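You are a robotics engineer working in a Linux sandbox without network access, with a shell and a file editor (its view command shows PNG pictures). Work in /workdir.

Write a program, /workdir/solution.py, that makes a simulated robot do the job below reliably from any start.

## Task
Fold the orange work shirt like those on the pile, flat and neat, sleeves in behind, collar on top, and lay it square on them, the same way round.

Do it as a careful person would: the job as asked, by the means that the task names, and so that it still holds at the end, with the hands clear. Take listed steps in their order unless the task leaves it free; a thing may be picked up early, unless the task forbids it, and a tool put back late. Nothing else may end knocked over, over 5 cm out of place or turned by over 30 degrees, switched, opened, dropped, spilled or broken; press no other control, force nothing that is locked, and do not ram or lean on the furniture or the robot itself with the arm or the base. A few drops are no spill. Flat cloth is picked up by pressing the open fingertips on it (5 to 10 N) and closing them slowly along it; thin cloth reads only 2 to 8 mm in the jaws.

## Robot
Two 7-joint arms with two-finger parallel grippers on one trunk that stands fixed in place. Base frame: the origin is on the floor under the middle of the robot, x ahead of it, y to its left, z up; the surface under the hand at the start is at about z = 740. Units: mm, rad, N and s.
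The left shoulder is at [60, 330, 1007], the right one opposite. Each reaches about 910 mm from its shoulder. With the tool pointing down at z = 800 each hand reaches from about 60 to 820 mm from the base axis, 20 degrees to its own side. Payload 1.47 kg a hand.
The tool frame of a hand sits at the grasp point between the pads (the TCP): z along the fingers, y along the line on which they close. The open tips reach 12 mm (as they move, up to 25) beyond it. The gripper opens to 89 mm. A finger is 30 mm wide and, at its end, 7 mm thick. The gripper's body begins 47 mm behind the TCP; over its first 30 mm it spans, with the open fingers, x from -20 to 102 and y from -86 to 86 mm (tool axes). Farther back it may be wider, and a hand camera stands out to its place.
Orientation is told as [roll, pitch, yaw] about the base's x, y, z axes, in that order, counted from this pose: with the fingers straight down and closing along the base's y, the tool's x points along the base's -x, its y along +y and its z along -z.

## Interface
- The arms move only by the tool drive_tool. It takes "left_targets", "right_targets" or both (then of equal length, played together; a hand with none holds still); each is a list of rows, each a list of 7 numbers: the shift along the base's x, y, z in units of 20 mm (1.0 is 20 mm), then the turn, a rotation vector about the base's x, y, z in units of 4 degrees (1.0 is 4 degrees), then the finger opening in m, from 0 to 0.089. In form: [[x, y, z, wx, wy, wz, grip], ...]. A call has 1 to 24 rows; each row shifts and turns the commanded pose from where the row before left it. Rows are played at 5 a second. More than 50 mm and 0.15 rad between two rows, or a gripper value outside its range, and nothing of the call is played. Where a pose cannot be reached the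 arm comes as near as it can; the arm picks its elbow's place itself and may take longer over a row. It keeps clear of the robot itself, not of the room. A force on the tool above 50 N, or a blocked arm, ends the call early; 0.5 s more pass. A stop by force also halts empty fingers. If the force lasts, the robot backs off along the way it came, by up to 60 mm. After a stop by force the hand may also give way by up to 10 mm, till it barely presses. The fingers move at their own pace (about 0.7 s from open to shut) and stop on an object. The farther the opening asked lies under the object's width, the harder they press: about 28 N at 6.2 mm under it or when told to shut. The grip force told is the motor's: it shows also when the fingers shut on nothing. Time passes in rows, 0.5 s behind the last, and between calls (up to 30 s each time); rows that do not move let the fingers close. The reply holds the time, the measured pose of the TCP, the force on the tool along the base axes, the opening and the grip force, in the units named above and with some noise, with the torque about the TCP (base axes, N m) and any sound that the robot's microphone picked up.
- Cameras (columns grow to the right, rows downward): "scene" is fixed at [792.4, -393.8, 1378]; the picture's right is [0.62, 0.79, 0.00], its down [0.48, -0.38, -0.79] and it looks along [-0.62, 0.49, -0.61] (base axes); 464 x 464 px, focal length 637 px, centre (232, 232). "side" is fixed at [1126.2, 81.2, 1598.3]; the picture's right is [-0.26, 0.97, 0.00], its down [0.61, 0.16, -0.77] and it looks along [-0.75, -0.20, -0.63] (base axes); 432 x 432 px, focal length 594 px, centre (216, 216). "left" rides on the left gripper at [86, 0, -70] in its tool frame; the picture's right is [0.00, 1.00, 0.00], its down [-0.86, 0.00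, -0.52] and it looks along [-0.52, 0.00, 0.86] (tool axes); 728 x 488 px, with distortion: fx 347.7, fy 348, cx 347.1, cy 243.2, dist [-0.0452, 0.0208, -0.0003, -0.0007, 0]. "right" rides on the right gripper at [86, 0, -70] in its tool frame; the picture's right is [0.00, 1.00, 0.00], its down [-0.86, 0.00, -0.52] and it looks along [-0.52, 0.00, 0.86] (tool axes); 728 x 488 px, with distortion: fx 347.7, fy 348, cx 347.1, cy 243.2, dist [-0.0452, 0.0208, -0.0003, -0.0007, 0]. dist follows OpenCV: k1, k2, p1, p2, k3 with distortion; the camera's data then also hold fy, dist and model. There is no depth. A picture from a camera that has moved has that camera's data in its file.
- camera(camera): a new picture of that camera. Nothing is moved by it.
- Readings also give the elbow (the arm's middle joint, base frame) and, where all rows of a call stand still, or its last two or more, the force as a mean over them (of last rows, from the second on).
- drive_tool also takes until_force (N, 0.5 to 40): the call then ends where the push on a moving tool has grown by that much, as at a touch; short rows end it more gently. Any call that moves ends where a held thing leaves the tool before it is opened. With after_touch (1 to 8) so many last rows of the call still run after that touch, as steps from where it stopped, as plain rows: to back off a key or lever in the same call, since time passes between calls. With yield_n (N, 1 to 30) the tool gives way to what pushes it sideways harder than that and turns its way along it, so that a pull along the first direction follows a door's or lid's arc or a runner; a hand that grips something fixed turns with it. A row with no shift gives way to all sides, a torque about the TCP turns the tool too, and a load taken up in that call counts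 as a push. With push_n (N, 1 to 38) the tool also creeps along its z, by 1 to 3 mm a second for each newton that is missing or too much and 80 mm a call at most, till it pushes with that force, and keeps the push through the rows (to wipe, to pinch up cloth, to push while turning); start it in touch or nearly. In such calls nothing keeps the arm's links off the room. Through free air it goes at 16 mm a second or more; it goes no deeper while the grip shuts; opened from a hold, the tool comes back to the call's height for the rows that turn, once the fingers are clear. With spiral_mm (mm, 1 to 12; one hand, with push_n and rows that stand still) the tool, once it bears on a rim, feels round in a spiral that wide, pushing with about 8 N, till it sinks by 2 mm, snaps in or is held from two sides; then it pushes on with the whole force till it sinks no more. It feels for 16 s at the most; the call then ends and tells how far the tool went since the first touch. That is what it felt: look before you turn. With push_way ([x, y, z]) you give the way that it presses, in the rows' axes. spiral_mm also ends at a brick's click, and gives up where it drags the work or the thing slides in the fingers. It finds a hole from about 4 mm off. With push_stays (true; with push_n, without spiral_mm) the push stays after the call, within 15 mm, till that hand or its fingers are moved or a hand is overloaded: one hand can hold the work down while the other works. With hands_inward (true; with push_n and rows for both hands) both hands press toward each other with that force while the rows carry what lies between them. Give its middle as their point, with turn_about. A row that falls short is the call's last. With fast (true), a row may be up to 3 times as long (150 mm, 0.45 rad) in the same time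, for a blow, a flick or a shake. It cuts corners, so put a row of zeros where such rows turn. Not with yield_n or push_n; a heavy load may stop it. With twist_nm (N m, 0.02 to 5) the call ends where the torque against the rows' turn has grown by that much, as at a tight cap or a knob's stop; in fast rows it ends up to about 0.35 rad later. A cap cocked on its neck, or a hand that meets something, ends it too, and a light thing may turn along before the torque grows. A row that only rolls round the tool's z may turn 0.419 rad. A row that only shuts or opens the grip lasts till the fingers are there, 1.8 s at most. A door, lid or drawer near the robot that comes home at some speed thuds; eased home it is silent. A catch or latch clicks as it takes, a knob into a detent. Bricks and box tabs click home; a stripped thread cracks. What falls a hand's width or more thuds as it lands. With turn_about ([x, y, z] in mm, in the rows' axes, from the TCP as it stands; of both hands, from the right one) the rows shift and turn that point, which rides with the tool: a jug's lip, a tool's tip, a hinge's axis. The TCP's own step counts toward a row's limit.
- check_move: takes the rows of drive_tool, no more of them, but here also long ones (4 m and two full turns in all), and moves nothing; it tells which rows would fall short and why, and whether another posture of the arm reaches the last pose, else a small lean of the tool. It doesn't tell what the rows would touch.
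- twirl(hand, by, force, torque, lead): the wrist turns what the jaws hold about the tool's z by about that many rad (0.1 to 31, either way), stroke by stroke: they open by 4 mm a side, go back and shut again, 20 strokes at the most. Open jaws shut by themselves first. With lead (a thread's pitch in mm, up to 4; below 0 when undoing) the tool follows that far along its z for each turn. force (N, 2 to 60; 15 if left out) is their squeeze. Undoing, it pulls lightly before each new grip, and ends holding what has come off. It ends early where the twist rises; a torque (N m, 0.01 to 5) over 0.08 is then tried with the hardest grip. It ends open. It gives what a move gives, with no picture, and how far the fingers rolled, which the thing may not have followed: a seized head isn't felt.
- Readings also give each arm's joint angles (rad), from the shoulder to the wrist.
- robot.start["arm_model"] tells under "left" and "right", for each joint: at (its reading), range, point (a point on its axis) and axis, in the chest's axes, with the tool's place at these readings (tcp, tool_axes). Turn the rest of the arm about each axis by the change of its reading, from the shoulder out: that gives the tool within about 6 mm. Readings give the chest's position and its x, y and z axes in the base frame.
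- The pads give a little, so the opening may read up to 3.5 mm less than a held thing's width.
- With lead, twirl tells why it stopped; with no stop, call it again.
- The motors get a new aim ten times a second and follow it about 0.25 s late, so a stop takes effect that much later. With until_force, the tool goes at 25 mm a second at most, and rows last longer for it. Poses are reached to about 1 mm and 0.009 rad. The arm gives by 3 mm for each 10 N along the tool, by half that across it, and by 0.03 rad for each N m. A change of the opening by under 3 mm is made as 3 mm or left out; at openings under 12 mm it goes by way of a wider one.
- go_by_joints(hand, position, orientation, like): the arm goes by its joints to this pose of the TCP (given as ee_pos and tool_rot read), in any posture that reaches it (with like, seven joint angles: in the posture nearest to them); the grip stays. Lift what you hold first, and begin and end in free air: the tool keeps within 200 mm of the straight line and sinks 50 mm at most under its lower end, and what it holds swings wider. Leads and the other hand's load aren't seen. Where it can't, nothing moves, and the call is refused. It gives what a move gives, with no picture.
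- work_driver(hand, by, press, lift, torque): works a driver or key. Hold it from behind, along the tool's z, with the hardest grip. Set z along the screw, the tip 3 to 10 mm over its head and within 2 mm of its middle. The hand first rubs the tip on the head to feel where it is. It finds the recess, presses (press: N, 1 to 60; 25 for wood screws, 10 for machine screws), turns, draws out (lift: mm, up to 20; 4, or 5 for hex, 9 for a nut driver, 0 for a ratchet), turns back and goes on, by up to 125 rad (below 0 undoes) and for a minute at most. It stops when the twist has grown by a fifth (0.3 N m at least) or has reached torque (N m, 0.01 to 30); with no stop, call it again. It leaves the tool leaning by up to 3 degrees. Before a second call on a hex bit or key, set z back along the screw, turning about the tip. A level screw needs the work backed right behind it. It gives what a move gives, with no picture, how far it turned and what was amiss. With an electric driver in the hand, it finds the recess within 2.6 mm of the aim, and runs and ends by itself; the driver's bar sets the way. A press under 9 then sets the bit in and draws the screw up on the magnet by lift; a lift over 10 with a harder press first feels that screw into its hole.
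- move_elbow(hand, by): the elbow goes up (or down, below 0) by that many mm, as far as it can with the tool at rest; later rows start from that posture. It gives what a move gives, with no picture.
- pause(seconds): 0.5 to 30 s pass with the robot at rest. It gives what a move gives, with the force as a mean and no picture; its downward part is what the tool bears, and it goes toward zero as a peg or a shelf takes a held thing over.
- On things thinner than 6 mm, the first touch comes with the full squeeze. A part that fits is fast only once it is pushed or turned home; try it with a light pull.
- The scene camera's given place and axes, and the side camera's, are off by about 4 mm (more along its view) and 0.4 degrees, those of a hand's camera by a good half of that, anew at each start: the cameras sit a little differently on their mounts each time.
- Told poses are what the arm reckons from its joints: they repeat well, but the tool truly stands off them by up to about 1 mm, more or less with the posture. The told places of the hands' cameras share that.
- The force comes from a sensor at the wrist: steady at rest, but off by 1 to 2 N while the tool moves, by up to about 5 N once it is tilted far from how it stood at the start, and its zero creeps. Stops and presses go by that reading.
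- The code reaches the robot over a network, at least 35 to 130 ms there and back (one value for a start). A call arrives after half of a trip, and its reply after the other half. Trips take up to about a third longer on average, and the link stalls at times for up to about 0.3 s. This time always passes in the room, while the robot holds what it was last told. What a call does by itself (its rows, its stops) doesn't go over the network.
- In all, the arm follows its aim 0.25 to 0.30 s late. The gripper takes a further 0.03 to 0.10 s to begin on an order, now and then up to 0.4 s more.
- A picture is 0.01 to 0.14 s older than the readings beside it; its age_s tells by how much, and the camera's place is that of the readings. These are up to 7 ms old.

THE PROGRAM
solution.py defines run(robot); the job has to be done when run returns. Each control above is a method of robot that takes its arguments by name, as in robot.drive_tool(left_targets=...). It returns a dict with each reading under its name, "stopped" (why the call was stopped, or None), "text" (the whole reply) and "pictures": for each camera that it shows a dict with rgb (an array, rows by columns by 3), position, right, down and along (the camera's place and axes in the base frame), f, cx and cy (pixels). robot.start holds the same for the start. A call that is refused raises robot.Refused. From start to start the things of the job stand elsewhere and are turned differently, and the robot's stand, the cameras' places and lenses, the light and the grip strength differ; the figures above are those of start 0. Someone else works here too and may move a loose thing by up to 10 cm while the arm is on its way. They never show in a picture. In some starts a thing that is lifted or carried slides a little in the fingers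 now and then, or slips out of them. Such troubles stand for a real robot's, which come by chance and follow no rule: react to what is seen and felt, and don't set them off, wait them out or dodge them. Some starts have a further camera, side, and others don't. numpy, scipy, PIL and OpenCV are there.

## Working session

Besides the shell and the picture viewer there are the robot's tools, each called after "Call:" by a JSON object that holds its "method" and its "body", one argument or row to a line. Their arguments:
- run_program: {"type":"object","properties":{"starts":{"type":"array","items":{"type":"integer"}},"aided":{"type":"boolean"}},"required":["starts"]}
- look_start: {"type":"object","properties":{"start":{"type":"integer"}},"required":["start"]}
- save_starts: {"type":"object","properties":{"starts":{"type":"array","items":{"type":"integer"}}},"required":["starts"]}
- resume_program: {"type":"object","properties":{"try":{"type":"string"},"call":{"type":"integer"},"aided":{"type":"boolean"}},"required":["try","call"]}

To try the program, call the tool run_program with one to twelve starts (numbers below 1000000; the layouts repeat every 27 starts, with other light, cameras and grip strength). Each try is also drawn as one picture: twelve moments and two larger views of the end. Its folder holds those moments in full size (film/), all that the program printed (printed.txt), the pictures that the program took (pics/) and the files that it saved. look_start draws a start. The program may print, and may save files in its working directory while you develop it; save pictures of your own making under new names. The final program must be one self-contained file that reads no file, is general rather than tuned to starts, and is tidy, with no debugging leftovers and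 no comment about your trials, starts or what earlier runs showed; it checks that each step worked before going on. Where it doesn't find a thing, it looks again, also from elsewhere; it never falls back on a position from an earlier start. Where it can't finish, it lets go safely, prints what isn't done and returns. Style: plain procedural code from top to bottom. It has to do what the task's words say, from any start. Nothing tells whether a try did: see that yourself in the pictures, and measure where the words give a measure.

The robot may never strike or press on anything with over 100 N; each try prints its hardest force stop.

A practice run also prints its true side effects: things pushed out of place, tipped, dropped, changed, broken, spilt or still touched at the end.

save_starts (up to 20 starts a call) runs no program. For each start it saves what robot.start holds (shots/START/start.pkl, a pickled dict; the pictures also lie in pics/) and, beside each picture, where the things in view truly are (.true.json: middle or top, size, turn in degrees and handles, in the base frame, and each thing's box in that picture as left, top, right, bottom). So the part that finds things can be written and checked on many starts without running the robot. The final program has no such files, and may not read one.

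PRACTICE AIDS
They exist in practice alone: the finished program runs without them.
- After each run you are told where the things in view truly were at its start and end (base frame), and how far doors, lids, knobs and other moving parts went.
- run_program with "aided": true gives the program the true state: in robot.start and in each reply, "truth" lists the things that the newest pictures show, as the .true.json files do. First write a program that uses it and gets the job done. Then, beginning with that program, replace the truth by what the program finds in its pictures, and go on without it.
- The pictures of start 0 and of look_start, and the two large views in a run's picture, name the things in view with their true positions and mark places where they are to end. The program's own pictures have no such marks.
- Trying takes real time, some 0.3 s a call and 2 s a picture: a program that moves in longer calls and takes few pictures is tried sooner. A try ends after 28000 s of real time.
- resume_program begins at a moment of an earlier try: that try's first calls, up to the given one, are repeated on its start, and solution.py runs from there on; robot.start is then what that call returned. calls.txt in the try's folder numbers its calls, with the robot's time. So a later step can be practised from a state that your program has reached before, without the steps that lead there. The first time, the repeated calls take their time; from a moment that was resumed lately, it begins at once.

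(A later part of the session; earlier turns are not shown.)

```bash
cd /workdir && sed -n 1,420p solution.py
```

```text
"""Folds the orange work shirt and lays it on the pile of folded ones.

1. The shirt is lifted by its shoulders and laid down in an S, so that its lower half lies behind the upper one.
2. The pile is slid to where both hands reach over it.
3. The shirt is lifted by one side's fold line and laid on the pile in an S, so that both sleeves go behind.
4. The pile is slid back to its place.

Lengths are in mm, angles in degrees, both in the base frame.
"""
import cv2
import numpy as np
from scipy import ndimage, signal
from scipy.spatial.transform import Rotation as Rot

HANDS = ("left", "right")
SHOULDER = {"left": np.array([60.0, 330.0, 1007.0]), "right": np.array([60.0, -330.0, 1007.0])}
TIP = 25.0              # shut fingertips beyond the TCP
OPEN = 0.089
TABLE = 740.0
PILE_TOP = 791.0
PILE_HALF_WIDTH = 143.0
SHIRT_LENGTH = 660.0    # collar half and hem half together, as seen from above
HEM_HALF = 280.0        # from the middle of the crease to the hem
COLLAR_WIDTH = 148.0
TWO_LAYERS, FOUR_LAYERS = 1.5, 5.3      # the least that they read in the jaws
FIRM_GRIP = 12.0        # N

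CELL = 2.0              # the view from above is a grid of such cells
GRID = np.stack(np.meshgrid(np.arange(1100, 0, -CELL), np.arange(900, -1100, -CELL), indexing="ij"), -1).astype(np.float32)

state = {}


class Unfinished(Exception):
    pass


# ---------------------------------------------------------------- geometry

def unit(v):
    return np.asarray(v, float) / np.linalg.norm(v)


def heading(angle):
    return np.array([np.cos(np.radians(angle)), np.sin(np.radians(angle))])


def angle_of(v):
    return np.degrees(np.arctan2(v[1], v[0]))


def left_of(v):
    return np.array([-v[1], v[0]])


def at(xy, z):
    return np.array([xy[0], xy[1], z], float)


def tool(yaw, lean=0.0, toward=0.0):
    """The hand camera on the side of the heading yaw, the fingers leaning to the heading toward."""
    return Rot.from_rotvec(np.radians(lean) * at(heading(toward - 90), 0)) * Rot.from_euler("z", 180 + yaw, degrees=True)


def fingers(turn):
    return turn.apply([0, 0, -1])


def reaches(hand, tip, way):
    """Whether the wrist gets there, from its offsets behind the TCP and the length of the arm."""
    wrist = tip - (TIP + 249) * way - SHOULDER[hand]
    return np.hypot(np.linalg.norm(wrist - (wrist @ way) * way) - 76, wrist @ way) < 629


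def in_reach(hand, tip, turn):
    """The pose, leaning as much farther from the shoulder as the reach asks."""
    axis = unit(np.cross(fingers(turn), tip - SHOULDER[hand]))
    for more in np.radians(np.arange(91)):
        leaning = Rot.from_rotvec(more * axis) * turn
        if reaches(hand, tip, fingers(leaning)):
            break
    return tip, leaning


def holding(hand, tip, yaw, lean=0.0, toward=0.0):
    return in_reach(hand, tip, tool(yaw, lean, toward))


def leans(hand, tip, yaw):
    """The leans that reach the place with both fingertips at one height."""
    return [lean for lean in range(-20, 56) if reaches(hand, tip, fingers(tool(yaw, lean, yaw)))]


def level(hand, tip, yaw, lean=0.0):
    possible = leans(hand, tip, yaw)
    if not possible:
        raise Unfinished("a place is out of the %s hand's reach" % hand)
    return tool(yaw, min(possible, key=lambda other: abs(other - lean)), yaw)


# ---------------------------------------------------------------- moving

def command(name, **arguments):
    """A call that is refused or broken off leaves the robot somewhere on its way, so the robot is read anew."""
    try:
        state["reply"] = getattr(state["robot"], name)(**arguments)
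    except state["robot"].Refused:
        state["reply"] = state["robot"].pause(seconds=0.5)


def pose(hand):
    """The place of the fingertips and the turn of the tool."""
    turn = Rot.from_euler("xyz", state["reply"][hand + "_tool_rot"])
    return np.array(state["reply"][hand + "_ee_pos"]) + TIP * fingers(turn), turn


def place(hand):
    return pose(hand)[0]


def shifted(hand, by):
    tip, turn = pose(hand)
    return in_reach(hand, tip + by, turn)


def width(hand):
    return state["reply"][hand + "_width"]


def lacking(least):
    """The hands that have less cloth between their fingers than they should."""
    return [hand for hand in HANDS if width(hand) < least[hand]]


def carrying():
    return all(state["grip"][hand] == 0 and width(hand) > TWO_LAYERS and place(hand)[2] > PILE_TOP + 100 for hand in HANDS)


def rows_along(hand, path):
    tip, turn = pose(hand)
    tcp, rows = tip - TIP * fingers(turn), []
    for next_tip, next_turn, grip in path:
        shift, spin = next_tip - TIP * fingers(next_turn) - tcp, (next_turn * turn.inv()).as_rotvec()
        shift *= min(1, 49 / max(np.linalg.norm(shift), 1))
        spin *= min(1, 0.147 / max(np.linalg.norm(spin), 0.01))
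        rows.append([float(v) for v in (*shift / 20, *np.degrees(spin) / 4, grip)])
        tcp, turn = tcp + shift, Rot.from_rotvec(spin) * turn
    return rows


def play(paths, **options):
    """Plays a list of (fingertips, turn, grip) for each hand, and tells whether the hands got through it.

    Where an arm falls behind, or carried cloth tugs, the rest is played in short pieces.
    """
    count, first, setbacks = len(next(iter(paths.values()))), 0, 0
    while first < count and setbacks < 4:
        last = min(first + (4 if setbacks else 12), count)
        targets = {hand + "_targets": rows_along(hand, path[first:last]) for hand, path in paths.items()}
        command("drive_tool", **targets, **options)
        state["grip"].update({hand: path[last - 1][2] for hand, path in paths.items()})
        if state["reply"]["stopped"] and not carrying():
            return False
        off = [max(np.linalg.norm(place(hand) - path[k][0]) for hand, path in paths.items()) for k in range(first, last)]
        if off[-1] > 12 and not options:
            setbacks, last = setbacks + 1, first + int(np.argmin(off)) + 1
        first = last
    return first == count and off[-1] < 40


def travel(*legs, rest=0, **options):
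    """A leg gives (fingertips, turn, grip) for some hands, None to keep one, and may give a row's "step"."""
    hands = [hand for hand in HANDS if any(hand in leg for leg in legs)]
    now = {hand: (*pose(hand), state["grip"][hand]) for hand in hands}
    paths = {hand: [] for hand in hands}
    for leg in legs:
        goal = {hand: [old if new is None else new for old, new in zip(now[hand], (*leg.get(hand, ()), None, None, None))]
                for hand in hands}
        spins = {hand: (goal[hand][1] * now[hand][1].inv()).as_rotvec() for hand in hands}
        count = int(np.ceil(max(max(np.linalg.norm(goal[hand][0] - now[hand][0]) / leg.get("step", 44),
                                    np.linalg.norm(spins[hand]) / 0.13, 1) for hand in hands)))
        for hand in hands:
            (tip, turn, _), (end, _, grip) = now[hand], goal[hand]
            paths[hand] += [(tip + (end - tip) * k / count, Rot.from_rotvec(spins[hand] * k / count) * turn, grip)
                            for k in range(1, count + 1)]
        now = goal
    return play({hand: path + path[-1:] * rest for hand, path in paths.items()}, **options)


def move(*legs, rest=0):
    if not travel(*legs, rest=rest):
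        raise Unfinished("a move failed: " + (state["reply"]["stopped"] or "an arm fell short"))


def get_ready():
    """Raises both hands, their cameras ahead and looking straight down."""
    waiting = {"left": [450, 250, 1300], "right": [450, -250, 1300]}
    for hand in HANDS * 2:
        if hand in waiting:
            command("go_by_joints", hand=hand, position=waiting[hand], orientation=tool(0, 31).as_euler("xyz").tolist(),
                    like=[0.29, -0.49, 0, 1.73, -0.15, 1.38, 0.28])
            if np.linalg.norm(place(hand) - waiting[hand]) < TIP + 15:
                del waiting[hand]
    if waiting:
        raise Unfinished("the hands could not be raised")


# ---------------------------------------------------------------- handling cloth

def press(hands, grips, force):
    play({hand: [(*pose(hand), grip) for grip in grips] for hand in hands}, push_n=force, push_way=[0, 0, -1])


def pinch(hands, opening, force):
    """Presses the open fingertips on the cloth below them and closes them slowly."""
    travel({hand: (at(place(hand), TABLE + 18), None, opening) for hand in hands} | {"step": 25})
    press(hands, [opening] * 4 + list(np.arange(opening - 0.007, 0.011, -0.007)), force)
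    press(hands, [0.0] * 2, force)
    for _ in range(3):      # fingers that have stalled short of the full squeeze ease off and shut again
        weak = [hand for hand in hands if state["reply"][hand + "_grip_force"] < FIRM_GRIP]
        if not weak:
            break
        travel({hand: (None, None, (width(hand) + 4) / 1000) for hand in weak})
        travel({hand: (None, None, 0.0) for hand in weak})


def unpinch(hands, opening):
    """Opens the fingers along the cloth, which smooths it again, and lifts them off."""
    press(hands, [*np.arange(0.014, opening, 0.007), opening, opening], 3)
    move({hand: (at(place(hand), TABLE + 25),) for hand in hands})


def span():
    return np.linalg.norm(place("left") - place("right"))


def tension():
    return (np.array(state["reply"]["right_force"]) - state["reply"]["left_force"]) @ unit(place("left") - place("right")) / 2


def stretch(force, most):
    """Draws the hands apart till the cloth between them pulls with about that force."""
    limit = span() + most
    while span() < limit - 4 and tension() < force - 0.6:
        more = min(np.clip((force - tension()) / 0.15, 6, 26), limit - span()) / 2 * unit(place("left") - place("right"))
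        if not travel({"left": shifted("left", more), "right": shifted("right", -more)}, rest=1):
            break


def let_go():
    travel({hand: (None, None, 0.032) for hand in HANDS}, {hand: shifted(hand, [0, 0, 110]) for hand in HANDS})


# ---------------------------------------------------------------- seeing

def project(camera, points):
    d = points - np.asarray(camera["position"])
    depth = d @ np.asarray(camera["along"])
    a, b = (d @ np.asarray(camera[axis]) / np.maximum(depth, 1.0) for axis in ("right", "down"))
    r2 = a * a + b * b
    k1, k2, p1, p2, k3 = camera.get("dist", np.zeros(5))
    gain = 1 + r2 * (k1 + r2 * (k2 + r2 * k3))
    u = camera["f"] * (a * gain + 2 * p1 * a * b + p2 * (r2 + 2 * a * a)) + camera["cx"]
    v = camera.get("fy", camera["f"]) * (b * gain + p1 * (r2 + 2 * b * b) + 2 * p2 * a * b) + camera["cy"]
    hidden = (depth < 1) | (r2 > 2.2)
    return np.where(hidden, -9, u).astype(np.float32), np.where(hidden, -9, v).astype(np.float32)


def clear_of_fingers(camera):
    clear = np.ones(camera["rgb"].shape[:2], np.uint8)
    for finger in ([(178, 296), (216, 296), (236, 366), (200, 488), (10, 488), (60, 428), (104, 412)],
                   [(524, 296), (488, 296), (468, 366), (506, 488), (700, 488), (646, 428), (600, 412)]):
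        cv2.fillPoly(clear, [np.array(finger)], 0)
    return clear


def top_view(hands, z):
    """New pictures of these hands' cameras, drawn on the grid at height z, and the cells that they show."""
    rgb = np.zeros((*GRID.shape[:2], 3), np.uint8)
    best = np.full(GRID.shape[:2], np.inf, np.float32)
    for hand in hands:
        camera = state["robot"].camera(camera=hand)["pictures"][hand]
        u, v = project(camera, np.dstack([GRID, np.full(GRID.shape[:2], z, np.float32)]))
        slant = np.linalg.norm(GRID - camera["position"][:2], axis=-1) / (camera["position"][2] - z)
        take = (cv2.remap(clear_of_fingers(camera), u, v, cv2.INTER_NEAREST) > 0) & (slant < best)
        rgb[take] = cv2.remap(camera["rgb"], u, v, cv2.INTER_LINEAR, borderMode=cv2.BORDER_REPLICATE)[take]
        best[take] = slant[take]
    return rgb, np.isfinite(best)


def orange(rgb):
    r, g, b = np.moveaxis(rgb.astype(np.float32), -1, 0)
    strength = (r - b) / np.maximum(r, 1)
    likely = (strength > 0.4) & (r - g > 0.22 * r) & (r > 45)
    return likely & (strength > 0.66 * np.median(strength[likely])) if likely.any() else likely


def patches(rgb):
    labels, count = ndimage.label(ndimage.binary_opening(ndimage.binary_fill_holes(orange(rgb))))
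    sizes = np.bincount(labels.ravel()) * CELL ** 2
    return [labels == k for k in range(1, count + 1) if sizes[k] > 30000]


def middle(mask):
    return GRID[mask].mean(0).astype(float)


def outline(mask):
    contour = max(cv2.findContours(mask.astype(np.uint8), cv2.RETR_EXTERNAL, cv2.CHAIN_APPROX_NONE)[0], key=len)
    return GRID[contour[:, 0, 1], contour[:, 0, 0]].astype(float)


def extreme(points, way, band=3.0):
    reach = points @ unit(way)
    return points[reach > reach.max() - band].mean(0)


def look_from(spots, z):
    """Holds each hand's camera straight over its spot, 480 mm above the table."""
    move({hand: holding(hand, at(np.asarray(xy) - [40, 0], TABLE + 460), 0, 31) + (OPEN,) for hand, xy in spots.items()})
    return top_view(spots, z)


def mismatch(mask, spots, z, radius, slack):
    """The area around the hands' spots in which new pictures differ from the mask by more than the slack."""
    rgb, seen = top_view(spots, z)
    cloth = orange(rgb)
    inside, outside = (ndimage.distance_transform_edt(side) * CELL for side in (mask, ~mask))
    near = np.any([np.linalg.norm(GRID - xy, axis=-1) < radius for xy in spots.values()], axis=0)
    wrong = seen & near & np.where(cloth, outside > slack, (inside > 10) & (inside < 45))
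    return ndimage.binary_opening(wrong).sum() * CELL ** 2


def find_both():
    """The masks of the loose shirt and of the pile, which lies to its right."""
    for spots in ({"left": (520, 200), "right": (520, -260)}, {"left": (600, 80), "right": (600, -420)},
                  {"left": (430, 330), "right": (480, -520)}):
        found = sorted(patches(look_from(spots, TABLE + 5)[0]), key=lambda mask: -middle(mask)[1])
        if len(found) >= 2:
            return found[0], found[-1]
    raise Unfinished("the shirt and the pile were not both found")


def find_pile():
    """The middle, turn, length and mask of the pile, seen from straight above."""
    for shift in ((0, 0), (-60, -90), (-60, 90)):
        spot = state["pile"] + shift
        found = patches(look_from({"right": spot}, state["top"])[0])
        if not found:
            continue
        mask = min(found, key=lambda other: np.linalg.norm(middle(other) - state["pile"]))
        edge = outline(mask)
        turn = (cv2.minAreaRect(edge.astype(np.float32))[2] + 45) % 90 - 45
        axes = np.array([heading(turn), heading(turn + 90)])
        low, high = (edge @ axes.T).min(0), (edge @ axes.T).max(0)
        state["pile"] = (low + high) / 2 @ axes
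        if np.linalg.norm(state["pile"] - spot) < 130:
            return state["pile"] - state["overhang"], turn, (high - low)[0], mask
    raise Unfinished("the pile was not found")


def find_shoulders(mask):
    """Grip places on the two tips of the far edge, and the heading from hem to collar."""
    edge = outline(mask)
    hull = cv2.convexHull(edge.astype(np.float32))[:, 0].astype(float)
    sides = []
    for a, b in zip(hull, np.roll(hull, -1, 0)):
        out = left_of(unit(b - a))
        out *= np.sign(out @ (a - edge.mean(0)))
        sides.append((np.linalg.norm(b - a) * (out[0] > 0.5), out))
    out = max(sides, key=lambda side: side[0])[1]
    aside = dict(zip(HANDS, (left_of(out), -left_of(out))))
    return {hand: extreme(edge, out + 0.75 * way) - 19 * out - 19 * way for hand, way in aside.items()}, angle_of(out)


def measure_hem(crease, facing):
    """How far the hem, which shows ahead of the held shoulders, lies beyond its place."""
    cloth = ndimage.binary_opening(orange(top_view(["left"], TABLE)[0]), iterations=2)
    ahead, aside = np.array([heading(facing), heading(facing + 90)]) @ (GRID[cloth] - crease).T
    beyond = ahead[(np.abs(aside) < 40) & (ahead < HEM_HALF + 130)].max(initial=0) - HEM_HALF
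    if beyond < -120:
        raise Unfinished("the hem did not come to lie on the table")
    return beyond


def measure_half(mask):
    """The halved shirt, collar to the right: grip places on the fold line of its far side, its length, and what is amiss."""
    edge = outline(mask)
    corner = extreme(edge, heading(60))
    crease = edge[(edge[:, 0] < corner[0] - 30) & (edge[:, 0] > corner[0] - 380) & (edge[:, 1] > corner[1] - 70)]
    if len(crease) < 140:
        return None, 0, "it has no straight fold"
    inward = -unit([1, np.polyfit(crease[:, 0], crease[:, 1], 1)[0]])
    up = left_of(inward)
    corner = corner + (crease.mean(0) - corner) @ up * up
    local = (edge - corner) @ np.array([up, inward]).T
    sides = [local[np.abs(local[:, 1] - centre) < 62] for centre in (168, 168 + COLLAR_WIDTH)]
    far, near = (extreme(side, [1, tilt], 2) for side, tilt in zip(sides, (-0.1, 0.1)))
    if abs(near[1] - far[1] - COLLAR_WIDTH) > 25 or abs(near[0] - far[0]) > 30:
        return None, 0, "its collar does not lie flat"
    line = far[1] - 68
    shoulder = local[np.abs(local[:, 1] - line) < 3, 0].max()
    depth = min(SHIRT_LENGTH - far[0], shoulder) - 31
    # With both grips about equally far along the crease it hangs plumb, and so lands square on the pile.
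    return {"left": corner + 25 * up + (line - 12) * inward, "right": corner + depth * up + line * inward}, far[0], None


def find_half():
    """The halved shirt's mask, the grip places on it and its length."""
    fault = "it was not found"
    for spots in ({"left": (595, 295), "right": (595, 0)}, {"left": (520, 400), "right": (520, -40)}):
        found = [mask for mask in patches(look_from(spots, TABLE + 12)[0]) if middle(mask)[1] > 0]
        if found:
            mask = max(found, key=np.sum)
            grips, length, fault = measure_half(mask)
            if not fault:
                return mask, grips, length
    raise Unfinished("the shirt is not well halved: " + fault)
```

```bash
cd /workdir && sed -n 420,670p solution.py; python3 -c "
for s in (162022,162023,162025,162009,162015): print(s, s%27)"
```

```text
def pile_shift(pile):
    """How far the pile has been moved, from the part of it that shows beside the hanging shirt."""
    rgb, seen = top_view(["right"], PILE_TOP)
    votes = np.where(orange(rgb), 1.0, -1.0) * (seen & (GRID[..., 1] < -60))
    cells = int(120 / CELL)
    fits = signal.correlate(np.pad(votes, cells), pile.astype(float), mode="valid", method="fft")
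    shifts = CELL * (cells - np.stack(np.indices(fits.shape), -1))
    best = shifts.reshape(-1, 2)[np.argmax(fits * CELL ** 2 - 25 * np.linalg.norm(shifts, axis=-1))]
    return best * (np.linalg.norm(best) > 20)


def measure_folded(mask, pile_outline, turn):
    """How far the outline lies beyond the pile's at each edge, the collar off its middle, and from one collar tip to the other."""
    axes = np.array([heading(turn), heading(turn + 90)])
    new, old = outline(mask) @ axes.T, pile_outline @ axes.T
    beyond = np.concatenate([old.min(0) - new.min(0), new.max(0) - old.max(0)])
    centre = (new[:, 1].min() + new[:, 1].max()) / 2
    points = [extreme(new[np.abs(new[:, 1] - centre - side * 70) < 45], [1, 0], 2) for side in (1, -1)]
    return beyond, (points[0][1] + points[1][1]) / 2 - centre, points[0] - points[1]


# ---------------------------------------------------------------- the steps

def abreast(centre, z, facing, gap, left=0.0, right=0.0, step=44):
    """A leg with the hands side by side; left and right tell how far their fingers lean ahead.

    The cloth hangs over the tips of fingers that lean back, so such a hand goes lower.
    A right hand that leans ahead also turns outward, which keeps its wrist clear of the left arm.
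    """
    side, outward = gap / 2 * heading(facing + 90), facing - 0.2 * max(right, 0)
    return {"left": holding("left", at(centre + side, z), facing, left, facing),
            "right": holding("right", at(centre - side, z + 0.42 * min(right, 0)), outward, right, outward), "step": step}


def take_hold(mask, spots, yaw, opening, least):
    """Pinches the cloth at the two spots and lifts it a little; False, with empty hands, if that fails."""
    move({hand: (at(xy, TABLE + 100), level(hand, at(xy, TABLE), yaw), OPEN) for hand, xy in spots.items()})
    if mismatch(mask, spots, TABLE + 10, 110, 20) > 1500:
        return False
    empty, between = HANDS, (spots["left"] + spots["right"]) / 2
    for force in (7, 9, 10):
        pinch(empty, opening, force)
        empty = lacking(least)
        if not empty:
            pinched = {hand: (place(hand) + [0, 0, 4],) for hand in HANDS}
            move({hand: (place(hand) + [-20, 0, 80],) for hand in HANDS}, rest=1)
            empty = lacking(least)
            if not empty:
                return True
            move(pinched | {"step": 25})
        unpinch(empty, opening)
        move({hand: (place(hand) + at(12 * unit(between - spots[hand]), 0),) for hand in empty})
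    let_go()
    return False


def take_by_shoulders():
    for _ in range(4):
        shirt, _ = find_both()
        spots, yaw = find_shoulders(shirt)
        if take_hold(shirt, spots, yaw, 0.045, dict.fromkeys(HANDS, TWO_LAYERS)):
            return yaw, outline(shirt)[:, 0].min()
    raise Unfinished("the shirt could not be taken by its shoulders")


def check_hanging():
    if lacking(dict.fromkeys(HANDS, TWO_LAYERS)):
        raise Unfinished("the shirt slipped out of a hand")


def lay_in_half(yaw, nearest, length):
    """Lays the hanging shirt down to the left, hem first, and comes back over it with the upper half.

    The table may end right at the nearest place where the shirt lay, so a shirt from far out is laid farther out.
    """
    centre, gap = (place("left") + place("right"))[:2] / 2, span() + 40
    farther = np.clip((nearest - 300) / 95, 0, 1)
    crease, facing = np.array([533 + 54 * farther, 326]), -90 - 6 * farther

    def laying(left_of_crease, z, gap, left, right, step):
        return abreast(crease - left_of_crease * heading(facing), z, facing, gap, left, right, step)

    move(abreast(centre - [50, 0], 975, yaw - 15, gap - 20), abreast(np.array([500, 0]), 1315, -55, gap),
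         laying(-415, 1372, gap, 0, 0, 44), rest=1)
    command("move_elbow", hand="left", by=-25)      # swung outward, the left arm leaves room for the right wrist
    stretch(tension() + 1.8, 35)
    check_hanging()
    gap, turning = span() - 5, TABLE + length - 94
    move(laying(-340, 1272, gap, 0, -20, 40), laying(-140, 1230, gap, 0, -45, 40), laying(-5, turning + 30, gap, 0, -55, 40),
         laying(0, turning, gap, 0, -55, 15), laying(-72, turning - 60, gap, 10, -25, 30), laying(-125, 897, gap, 34, 17, 30))
    # The collar follows the hem, as far as that leaves room for the pile.
    collar = length + np.clip(measure_hem(crease, facing), -30, 20)
    move(laying(180 - collar, 860, gap, 55, 55, 30), rest=1)
    # Taut shoulders and leaning fingers hold the collar up, which else would catch on the hem and roll under.
    stretch(tension() + 4.2, 60)
    taut = span()
    move(laying(128 - collar, 810, taut, 55, 55, 25), laying(105 - collar, 775, taut, 55, 55, 25),
         laying(103 - collar, 764, gap, 40, 40, 25))
    let_go()


def plan_push(centre, turn, goal, goal_turn):
    """The way of the fingers, and how far ahead of the middle of the pile's side they push."""
    way, mean = goal - centre, (turn + goal_turn) / 2
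    way += 0.3 * (way @ heading(mean)) * heading(mean)      # the pile lags behind fingers that go aslant
    way[0] = np.clip(way[0], -0.45 * abs(way[1]), 0.45 * abs(way[1]))
    side = np.sign(way[1])
    slant = way @ heading(mean) / abs(way @ heading(mean + 90))
    steering = side * 180 ** 2 * np.radians(goal_turn - turn) / np.linalg.norm(way)
    outside = centre - side * (PILE_HALF_WIDTH + 60) * heading(turn + 90)
    for offset in np.arange(np.clip(steering - PILE_HALF_WIDTH * slant, -115, 115), -120, -5):
        if min(leans("right", at(outside + offset * heading(turn), TABLE), turn - side * 90), default=90) <= 15:
            return way, offset
    raise Unfinished("the pile's side is out of reach")


def slide_pile(centre, turn, goal, goal_turn, mask=None):
    """Pushes the pile sideways with the right hand's open fingertips, unless it no longer lies where it was seen."""
    way, offset = plan_push(centre, turn, goal, goal_turn)
    side = np.sign(way[1])

    def pushing(share, gap, rise=0.0, step=30):
        angle = turn + share * (goal_turn - turn)
        out = -side * heading(angle + 90)
        touch = at(centre + share * way + offset * heading(angle) + (PILE_HALF_WIDTH + gap) * out, TABLE + 4 + rise)
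        hand = level("right", touch + at(20 * out, 0), angle_of(out), -8)
        upright = -fingers(hand)[2]
        end = touch + 15 * at(upright * out, np.sqrt(max(0, 1 - upright ** 2)))
        return {"right": (end + (TIP - 13) * fingers(hand), hand, OPEN), "step": step}

    move(pushing(0, 35, 170, 44))
    if mask is not None and mismatch(mask, {"right": centre}, PILE_TOP, 235, 35) > 2500:
        return
    move(pushing(0, 35, 100, 40))
    if not travel(pushing(0, 35), until_force=8):
        move(pushing(0, 35, 170, 44))
        return
    state.setdefault("home", (centre, turn))
    for share in np.linspace(0, 1, int(np.linalg.norm(way) / 90) + 2)[1:]:
        move(pushing(share, 0))
        state["pile"] = centre + share * way
        if np.linalg.norm(state["reply"]["right_force"]) > 6:
            move(pushing(share, 8, 2))
    move(pushing(1, 25, 5), pushing(1, 25, 170, 44))


def fetch_pile():
    """Slides the pile next to the shirt, and tells how it lies there."""
    for _ in range(6):
        centre, turn, _, mask = find_pile()
        if centre[1] > -255:
            return centre, turn, mask
        slide_pile(centre, turn, np.array([np.clip(centre[0], 510, 560), -228]), np.clip(turn, -12, -3), mask)
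    raise Unfinished("the pile could not be slid within reach of both hands")


def return_pile():
    if "home" not in state:
        return
    home, home_turn = state["home"]
    for _ in range(5):
        centre, turn, _, _ = find_pile()
        if abs(centre[1] - home[1]) < 25:
            break
        slide_pile(centre, turn, home, home_turn)
    if np.linalg.norm(centre - home) > 45 or abs(turn - home_turn) > 25:
        raise Unfinished("the pile is not back in its place")


def take_by_side():
    for least in FOUR_LAYERS - np.array([0, 0.6, 0.6]):
        half, spots, length = find_half()
        yaw = angle_of(spots["right"] - spots["left"])
        nearer = [spots["right"] - [by, 0] for by in range(0, 20, 2)]
        spots["right"] = next((xy for xy in nearer if leans("right", at(xy, TABLE), yaw)), spots["right"])
        if take_hold(half, spots, yaw, 0.068, {"left": TWO_LAYERS, "right": least}):
            return yaw, length
    raise Unfinished("the halved shirt could not be taken by its side")


def lay_on_pile(yaw, length, centre, turn, pile):
    """Lays the hanging shirt on the pile to the right, sleeve first, and comes back over it; tells where that was."""
    between, gap = (place("left") + place("right"))[:2] / 2, span() + 3
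    ahead, across = heading(turn - 1.5), heading(turn + 88.5)

    def lifted(xy, z, angle):
        return {hand: holding(hand, at(xy + side * gap / 2 * heading(angle), z), angle) for hand, side in zip(HANDS, (-1, 1))}

    def over_pile(left, z, forward, lean, step):
        near = centre + (28 - length / 2 - 0.2 * turn + forward) * ahead + (left - 4) * across
        return {"left": holding("left", at(near, z), turn, lean, turn - 90),
                "right": holding("right", at(near + gap * ahead, z), turn), "step": step}

    move(lifted(between - [110, 12], 1105, yaw + 20), lifted(np.array([520, 110]), 1270, turn - 30),
         over_pile(270, 1292, 15, 10, 44), rest=1)
    command("move_elbow", hand="left", by=-40)      # from over the shoulder it would have to swing round too quickly
    stretch(2.2, 10)
    check_hanging()
    gap, shift = span() - 2, pile_shift(pile)
    centre = centre + shift
    move(*(over_pile(*leg) for leg in (
        (167, 1237, 20, 25, 44), (27, 1148, 19, 40, 44), (-63, 1078, 16, 52, 40), (-153, 1042, 13, 60, 33),
        (-212, 1055, 10, 66, 22), (-153, 1072, 7, 60, 30), (-78, 1018, 4, 50, 32), (77, 840, 1, 25, 35), (120, 815, 1, 15, 22))))
    let_go()
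    move({"left": holding("left", np.array([450.0, 300.0, 1200.0]), 0, 31)})
    return shift


def fold_onto_pile():
    state["pile"] = middle(find_both()[1]) + [0, 25]
    length = find_pile()[2]
    lay_in_half(*take_by_shoulders(), length)
    find_half()
    centre, turn, pile = fetch_pile()
    shift = lay_on_pile(*take_by_side(), centre, turn, pile)
    state["pile"], state["top"] = centre + shift, PILE_TOP + 18
    seen, _, _, folded = find_pile()
    state["overhang"] = np.clip(seen - centre - shift, -15, 15)
    beyond, collar_off, (collar_skew, collar_width) = measure_folded(folded, outline(pile) + shift, turn)
    if beyond.max() > 25:
        raise Unfinished("the shirt lies on the pile, but hangs over its edge")
    if abs(collar_off) > 25 or abs(collar_skew) > 15 or abs(collar_width - COLLAR_WIDTH) > 30:
        raise Unfinished("the shirt lies on the pile, but its collar is rumpled or off the middle")


def release():
    """Lays down what the hands still hold, and raises them."""
    def to_height(z):
        return {hand: holding(hand, at(place(hand), z(place(hand)[2])), angle_of(pose(hand)[1].apply([-1, 0, 0])))
                for hand in HANDS} | {"step": 30}

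    if 0 in state["grip"].values():
        travel(to_height(lambda now: min(now, PILE_TOP + 50)))
        let_go()
    travel(to_height(lambda now: max(now, TABLE + 250)))


def run(robot):
    state.update(robot=robot, reply=robot.start, grip=dict.fromkeys(HANDS, OPEN), top=PILE_TOP, overhang=0)
    for job, step in (("folding the shirt neatly onto the pile", fold_onto_pile), ("putting the pile back", return_pile)):
        try:
            get_ready()
            step()
        except (Unfinished, robot.Refused) as reason:
            print("Not done: %s (%s)" % (job, reason))
            release()
162022 22
162023 23
162025 25
162009 9
162015 15
```

Call:
{"method": "run_program", "body": {
  "starts": [162022,162023,162025,162009,162015,189022,189023,189025,189009,189015]
}}

```text
start 162022: the program ran to its end; ended at 159 s after 88 calls; force stops 0; side effects: none; picture: runs/076_start162022/film.png
truly, at the start (base frame, mm): orange work shirt middle [361.0, 6.0, 759.0], its own corners (two of the hem, then the upper outer ends) [[270.0, 239.0, 742.0], [291.0, -208.0, 745.0], [458.0, -168.0, 741.0], [370.0, 206.0, 741.0]], the middle of its top edge [470.0, -9.0, 742.0], 37% lying open; folded orange work shirt middle [546.0, -483.0, 789.0], turned -105.0 degrees; folded orange work shirt middle [557.0, -480.0, 769.0], turned -104.0 degrees; folded orange work shirt middle [549.0, -482.0, 749.0], turned -106.0 degrees
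truly, at the end (base frame, mm): orange work shirt middle [532.0, -480.0, 810.0], its own corners (two of the hem, then the upper outer ends) [[661.0, -493.0, 800.0], [648.0, -549.0, 801.0], [599.0, -436.0, 800.0], [574.0, -529.0, 813.0]], the middle of its top edge [712.0, -526.0, 801.0], 29% lying open

start 162023: the program ran to its end; ended at 168 s after 87 calls; force stops 0; side effects: wear pile was pushed out of place; picture: runs/076_start162023/film.png
truly, at the start (base frame, mm): orange work shirt middle [508.0, -93.0, 759.0], its own corners (two of the hem, then the upper outer ends) [[370.0, 116.0, 742.0], [483.0, -316.0, 745.0], [639.0, -243.0, 741.0], [475.0, 105.0, 741.0]], the middle of its top edge [617.0, -85.0, 742.0], 37% lying open
truly, at the end (base frame, mm): orange work shirt middle [617.0, -382.0, 810.0], its own corners (two of the hem, then the upper outer ends) [[766.0, -371.0, 800.0], [738.0, -434.0, 802.0], [721.0, -338.0, 800.0], [645.0, -442.0, 808.0]], the middle of its top edge [792.0, -441.0, 800.0], 29% lying open; folded orange work shirt middle [626.0, -386.0, 789.0], turned -109.0 degrees; folded orange work shirt middle [636.0, -380.0, 769.0], turned -108.0 degrees; folded orange work shirt middle [630.0, -376.0, 749.0], turned -111.0 degrees
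Not done: putting the pile back (a move failed: stopped in row 1 (right hand): the held thing left the tool; the commanded pose is now the measured one)

start 162025: the program ran to its end; ended at 168 s after 94 calls; force stops 0; side effects: none; picture: runs/076_start162025/film.png
truly, at the start (base frame, mm): orange work shirt middle [510.0, -37.0, 759.0], its own corners (two of the hem, then the upper outer ends) [[500.0, 213.0, 742.0], [372.0, -216.0, 745.0], [543.0, -233.0, 741.0], [584.0, 148.0, 741.0]], the middle of its top edge [607.0, -88.0, 742.0], 37% lying open; folded orange work shirt middle [429.0, -570.0, 789.0], turned -94.0 degrees; folded orange work shirt middle [441.0, -567.0, 769.0], turned -93.0 degrees; folded orange work shirt middle [435.0, -576.0, 749.0], turned -96.0 degrees
truly, at the end (base frame, mm): orange work shirt middle [426.0, -570.0, 809.0], its own corners (two of the hem, then the upper outer ends) [[569.0, -533.0, 801.0], [549.0, -607.0, 802.0], [502.0, -509.0, 800.0], [470.0, -623.0, 809.0]], the middle of its top edge [614.0, -579.0, 801.0], 29% lying open; folded orange work shirt middle [433.0, -572.0, 789.0], turned -94.0 degrees

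start 162009: the program ran to its end; ended at 163 s after 93 calls; force stops 0; side effects: none; picture: runs/076_start162009/film.png
truly, at the start (base frame, mm): orange work shirt middle [413.0, -117.0, 759.0], its own corners (two of the hem, then the upper outer ends) [[331.0, 120.0, 742.0], [333.0, -327.0, 745.0], [502.0, -295.0, 741.0], [430.0, 83.0, 741.0]], the middle of its top edge [520.0, -137.0, 742.0], 37% lying open; folded orange work shirt middle [510.0, -597.0, 789.0], turned -94.0 degrees; folded orange work shirt middle [522.0, -594.0, 769.0], turned -93.0 degrees; folded orange work shirt middle [516.0, -603.0, 749.0], turned -95.0 degrees
truly, at the end (base frame, mm): orange work shirt middle [498.0, -593.0, 809.0], its own corners (two of the hem, then the upper outer ends) [[639.0, -555.0, 800.0], [619.0, -627.0, 803.0], [574.0, -528.0, 800.0], [542.0, -643.0, 808.0]], the middle of its top edge [683.0, -607.0, 800.0], 29% lying open; folded orange work shirt middle [508.0, -597.0, 789.0], turned -94.0 degrees

start 162015: the program ran to its end; ended at 172 s after 91 calls; force stops 0; side effects: none; picture: runs/076_start162015/film.png
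truly, at the start (base frame, mm): orange work shirt middle [420.0, 57.0, 759.0], its own corners (two of the hem, then the upper outer ends) [[302.0, 277.0, 742.0], [376.0, -164.0, 745.0], [537.0, -104.0, 741.0], [405.0, 256.0, 741.0]], the middle of its top edge [530.0, 54.0, 742.0], 36% lying open; folded orange work shirt middle [494.0, -476.0, 789.0], turned -86.0 degrees; folded orange work shirt middle [504.0, -463.0, 769.0], turned -84.0 degrees; folded orange work shirt middle [499.0, -473.0, 749.0], turned -87.0 degrees
truly, at the end (base frame, mm): orange work shirt middle [485.0, -486.0, 810.0], its own corners (two of the hem, then the upper outer ends) [[616.0, -409.0, 800.0], [587.0, -470.0, 805.0], [573.0, -403.0, 800.0], [524.0, -513.0, 811.0]], the middle of its top edge [672.0, -462.0, 801.0], 29% lying open; folded orange work shirt middle [495.0, -483.0, 789.0], turned -85.0 degrees

start 189022: the program ran to its end; ended at 112 s after 65 calls; force stops 0; side effects: none; picture: runs/076_start189022/film.png
truly, at the start (base frame, mm): orange work shirt middle [361.0, 6.0, 759.0], its own corners (two of the hem, then the upper outer ends) [[270.0, 239.0, 742.0], [291.0, -208.0, 745.0], [458.0, -168.0, 741.0], [370.0, 206.0, 741.0]], the middle of its top edge [470.0, -9.0, 742.0], 37% lying open; folded orange work shirt middle [546.0, -483.0, 789.0], turned -105.0 degrees; folded orange work shirt middle [557.0, -480.0, 769.0], turned -104.0 degrees; folded orange work shirt middle [549.0, -482.0, 749.0], turned -106.0 degrees
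truly, at the end (base frame, mm): orange work shirt middle [525.0, 199.0, 749.0], its own corners (two of the hem, then the upper outer ends) [[743.0, 79.0, 742.0], [277.0, 80.0, 743.0], [329.0, 197.0, 745.0], [718.0, 161.0, 745.0]], the middle of its top edge [526.0, 18.0, 742.0], 47% lying open; folded orange work shirt middle [543.0, -483.0, 789.0], turned -106.0 degrees
Not done: folding the shirt neatly onto the pile (a move failed: stopped in row 4 (right hand): the held thing left the tool; the commanded pose is now the measured one)

start 189023: the program ran to its end; ended at 171 s after 92 calls; force stops 0; side effects: none; picture: runs/076_start189023/film.png
truly, at the start (base frame, mm): orange work shirt middle [508.0, -93.0, 759.0], its own corners (two of the hem, then the upper outer ends) [[370.0, 116.0, 742.0], [483.0, -316.0, 745.0], [639.0, -243.0, 741.0], [475.0, 105.0, 741.0]], the middle of its top edge [617.0, -85.0, 742.0], 37% lying open
truly, at the end (base frame, mm): orange work shirt middle [630.0, -608.0, 810.0], its own corners (two of the hem, then the upper outer ends) [[769.0, -595.0, 809.0], [753.0, -643.0, 801.0], [711.0, -553.0, 800.0], [667.0, -653.0, 807.0]], the middle of its top edge [811.0, -626.0, 800.0], 28% lying open; folded orange work shirt middle [636.0, -608.0, 789.0], turned -96.0 degrees

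start 189025: the program ran to its end; ended at 180 s after 94 calls; force stops 0; side effects: none; picture: runs/076_start189025/film.png
truly, at the start (base frame, mm): orange work shirt middle [510.0, -37.0, 759.0], its own corners (two of the hem, then the upper outer ends) [[500.0, 213.0, 742.0], [372.0, -216.0, 745.0], [543.0, -233.0, 741.0], [584.0, 148.0, 741.0]], the middle of its top edge [607.0, -88.0, 742.0], 37% lying open; folded orange work shirt middle [429.0, -570.0, 789.0], turned -94.0 degrees; folded orange work shirt middle [441.0, -567.0, 769.0], turned -93.0 degrees
truly, at the end (base frame, mm): orange work shirt middle [429.0, -570.0, 809.0], its own corners (two of the hem, then the upper outer ends) [[568.0, -530.0, 800.0], [548.0, -609.0, 804.0], [508.0, -504.0, 800.0], [472.0, -624.0, 808.0]], the middle of its top edge [614.0, -576.0, 800.0], 28% lying open; folded orange work shirt middle [430.0, -572.0, 789.0], turned -93.0 degrees

start 189009: the program ran to its end; ended at 168 s after 95 calls; force stops 0; side effects: none; picture: runs/076_start189009/film.png
truly, at the start (base frame, mm): orange work shirt middle [413.0, -117.0, 759.0], its own corners (two of the hem, then the upper outer ends) [[331.0, 120.0, 742.0], [333.0, -327.0, 745.0], [502.0, -295.0, 741.0], [430.0, 83.0, 741.0]], the middle of its top edge [520.0, -137.0, 742.0], 37% lying open; folded orange work shirt middle [510.0, -597.0, 789.0], turned -94.0 degrees; folded orange work shirt middle [522.0, -594.0, 769.0], turned -93.0 degrees; folded orange work shirt middle [516.0, -603.0, 749.0], turned -95.0 degrees
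truly, at the end (base frame, mm): orange work shirt middle [503.0, -601.0, 809.0], its own corners (two of the hem, then the upper outer ends) [[646.0, -559.0, 800.0], [629.0, -642.0, 802.0], [579.0, -543.0, 800.0], [548.0, -649.0, 809.0]], the middle of its top edge [690.0, -606.0, 800.0], 29% lying open; folded orange work shirt middle [509.0, -599.0, 789.0], turned -93.0 degrees

start 189015: the program ran to its end; ended at 173 s after 94 calls; force stops 0; side effects: none; picture: runs/076_start189015/film.png
truly, at the start (base frame, mm): orange work shirt middle [420.0, 57.0, 759.0], its own corners (two of the hem, then the upper outer ends) [[302.0, 277.0, 742.0], [376.0, -164.0, 745.0], [537.0, -104.0, 741.0], [405.0, 256.0, 741.0]], the middle of its top edge [530.0, 54.0, 742.0], 36% lying open; folded orange work shirt middle [494.0, -476.0, 789.0], turned -86.0 degrees; folded orange work shirt middle [504.0, -463.0, 769.0], turned -84.0 degrees; folded orange work shirt middle [499.0, -473.0, 749.0], turned -87.0 degrees
truly, at the end (base frame, mm): orange work shirt middle [487.0, -482.0, 810.0], its own corners (two of the hem, then the upper outer ends) [[618.0, -434.0, 801.0], [604.0, -501.0, 804.0], [550.0, -411.0, 800.0], [538.0, -503.0, 807.0]], the middle of its top edge [674.0, -460.0, 800.0], 29% lying open; folded orange work shirt middle [496.0, -479.0, 789.0], turned -85.0 degrees
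```

View /workdir/runs/076_start162023/film.png

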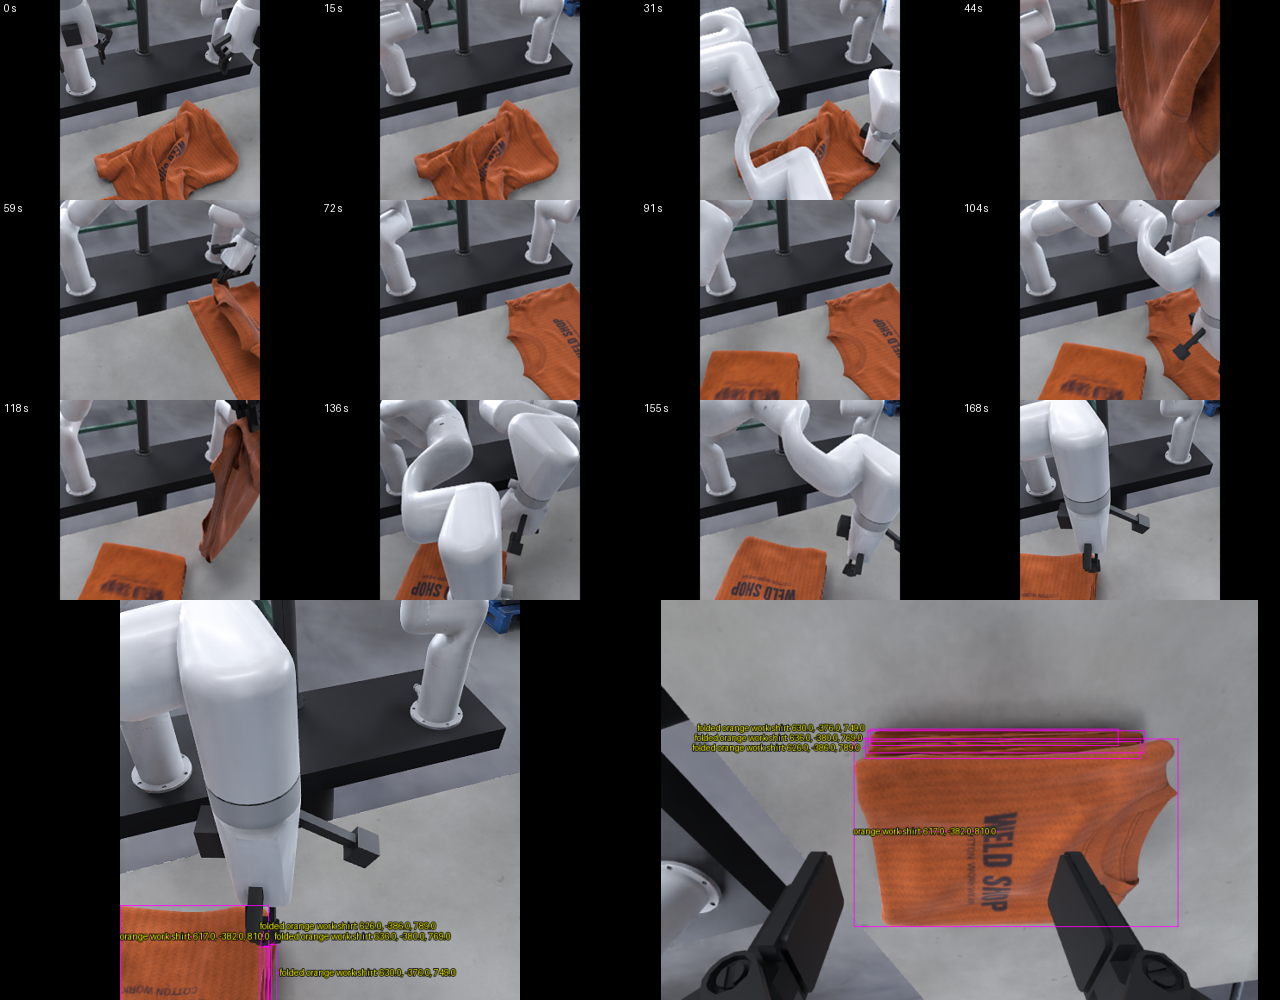

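View /workdir/runs/076_start189022/film.png

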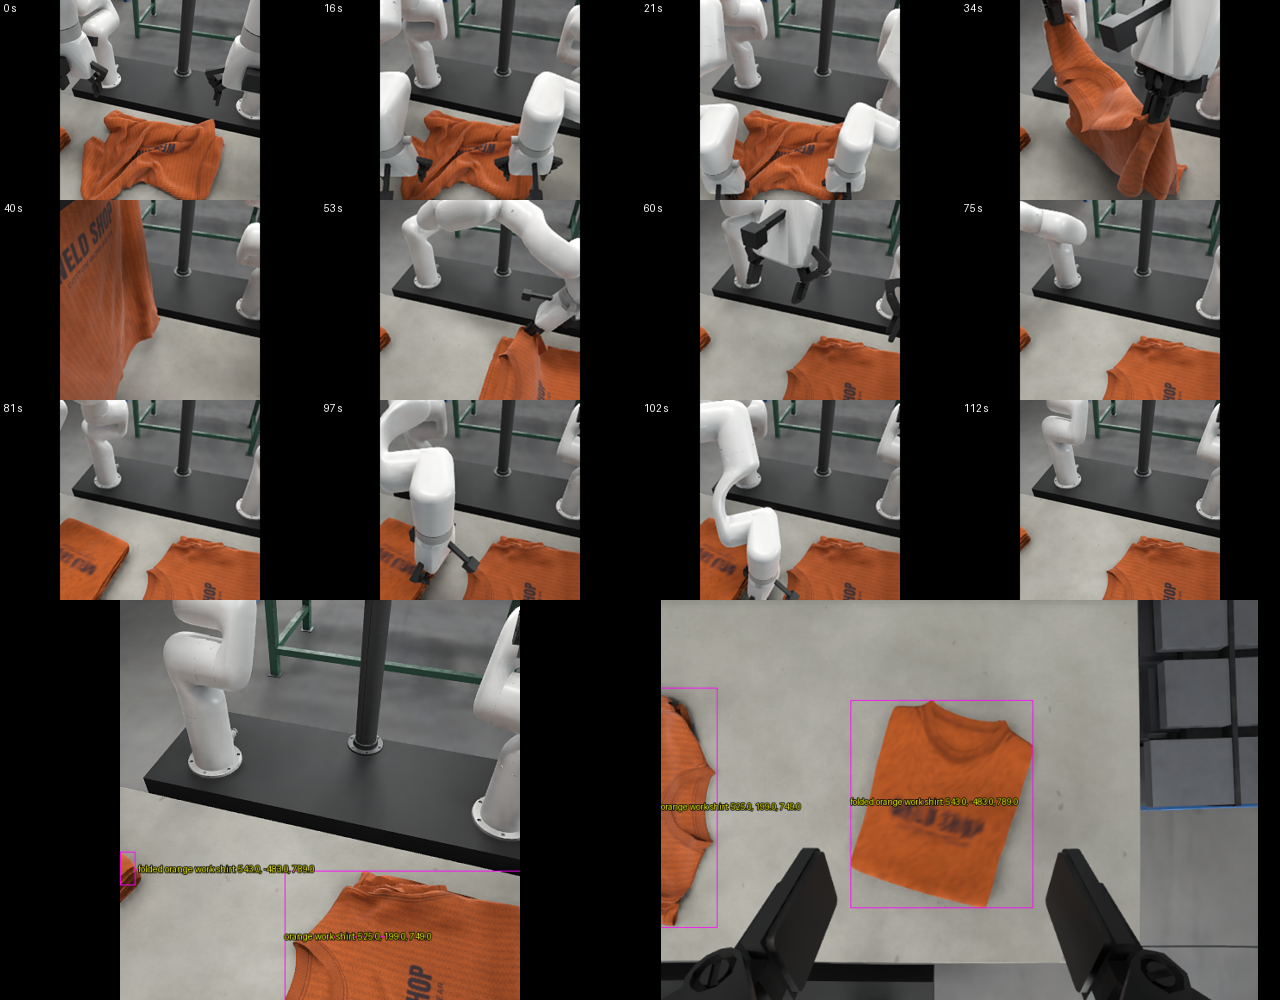

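```bash
cd /workdir; ls runs/076_start162023 runs/076_start189022; cut -c1-330 runs/076_start162023/calls.txt | tail -22; echo; cut -c1-330 runs/076_start189022/calls.txt | tail -22; ls dev
```

```text
runs/076_start162023:
calls.txt
film
film.png
pics
printed.txt
solution.py

runs/076_start189022:
calls.txt
film
film.png
pics
printed.txt
solution.py
66 118.5 s drive_tool
67 121.2 s drive_tool
68 122.8 s move_elbow
69 122.8 s camera
70 126.9 s drive_tool
71 130.9 s drive_tool
72 133.4 s drive_tool
73 135.8 s drive_tool
74 139.5 s drive_tool
75 142.6 s drive_tool
76 142.7 s camera
77 145.8 s go_by_joints
78 150.1 s go_by_joints
79 151.6 s drive_tool
80 151.6 s camera
81 155.2 s drive_tool
82 156.5 s drive_tool
83 161.2 s drive_tool
84 162.8 s drive_tool
85 164.1 s drive_tool
86 165.0 s drive_tool
87 168.3 s drive_tool

44 75.2 s drive_tool
45 76.8 s drive_tool
46 77.6 s drive_tool
47 79.0 s drive_tool
48 79.8 s drive_tool
49 81.2 s drive_tool
50 82.0 s drive_tool
51 83.3 s drive_tool
52 85.4 s drive_tool
53 89.2 s go_by_joints
54 91.6 s go_by_joints
55 92.6 s drive_tool
56 92.6 s camera
57 96.5 s drive_tool
58 97.5 s drive_tool
59 102.2 s drive_tool
60 103.6 s drive_tool
61 104.8 s drive_tool
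62 106.0 s drive_tool
63 107.6 s drive_tool
64 111.5 s drive_tool
65 111.5 s camera
clear.py
corr.py
corr2.py
corr3.py
corr4.py
dur.py
e1.py
e10.py
e11.py
e12.py
e13.py
e14.py
e15.py
e2.py
e3.py
e4.py
e5.py
e6.py
e7.py
e8.py
e9.py
fin.py
fin2.py
geo.py
half.py
half2.py
hang.py
hem2.py
hemview.py
j.py
j2.py
kin.py
lib.py
lib0.py
main.py
main_020.py
main_030.py
main_035.py
main_040.py
main_042.py
main_043.py
main_046.py
main_050.py
main_051.py
main_054.py
main_073.py
main_074.py
mk_relay.py
pic.py
reg.py
reg2.py
seq.py
sheet.py
show.py
st.py
t_arms.py
t_collar.py
t_gf.py
t_hem.py
t_look.py
t_push.py
t_repinch.py
t_shake.py
t_side.py
t_slide.py
t_stop.py
t_stop2.py
t_stop3.py
t_stop4.py
t_when.py
tab.py
tips.py
v.sh
wid.py
wid2.py
wrap.py
x_hem.py
```

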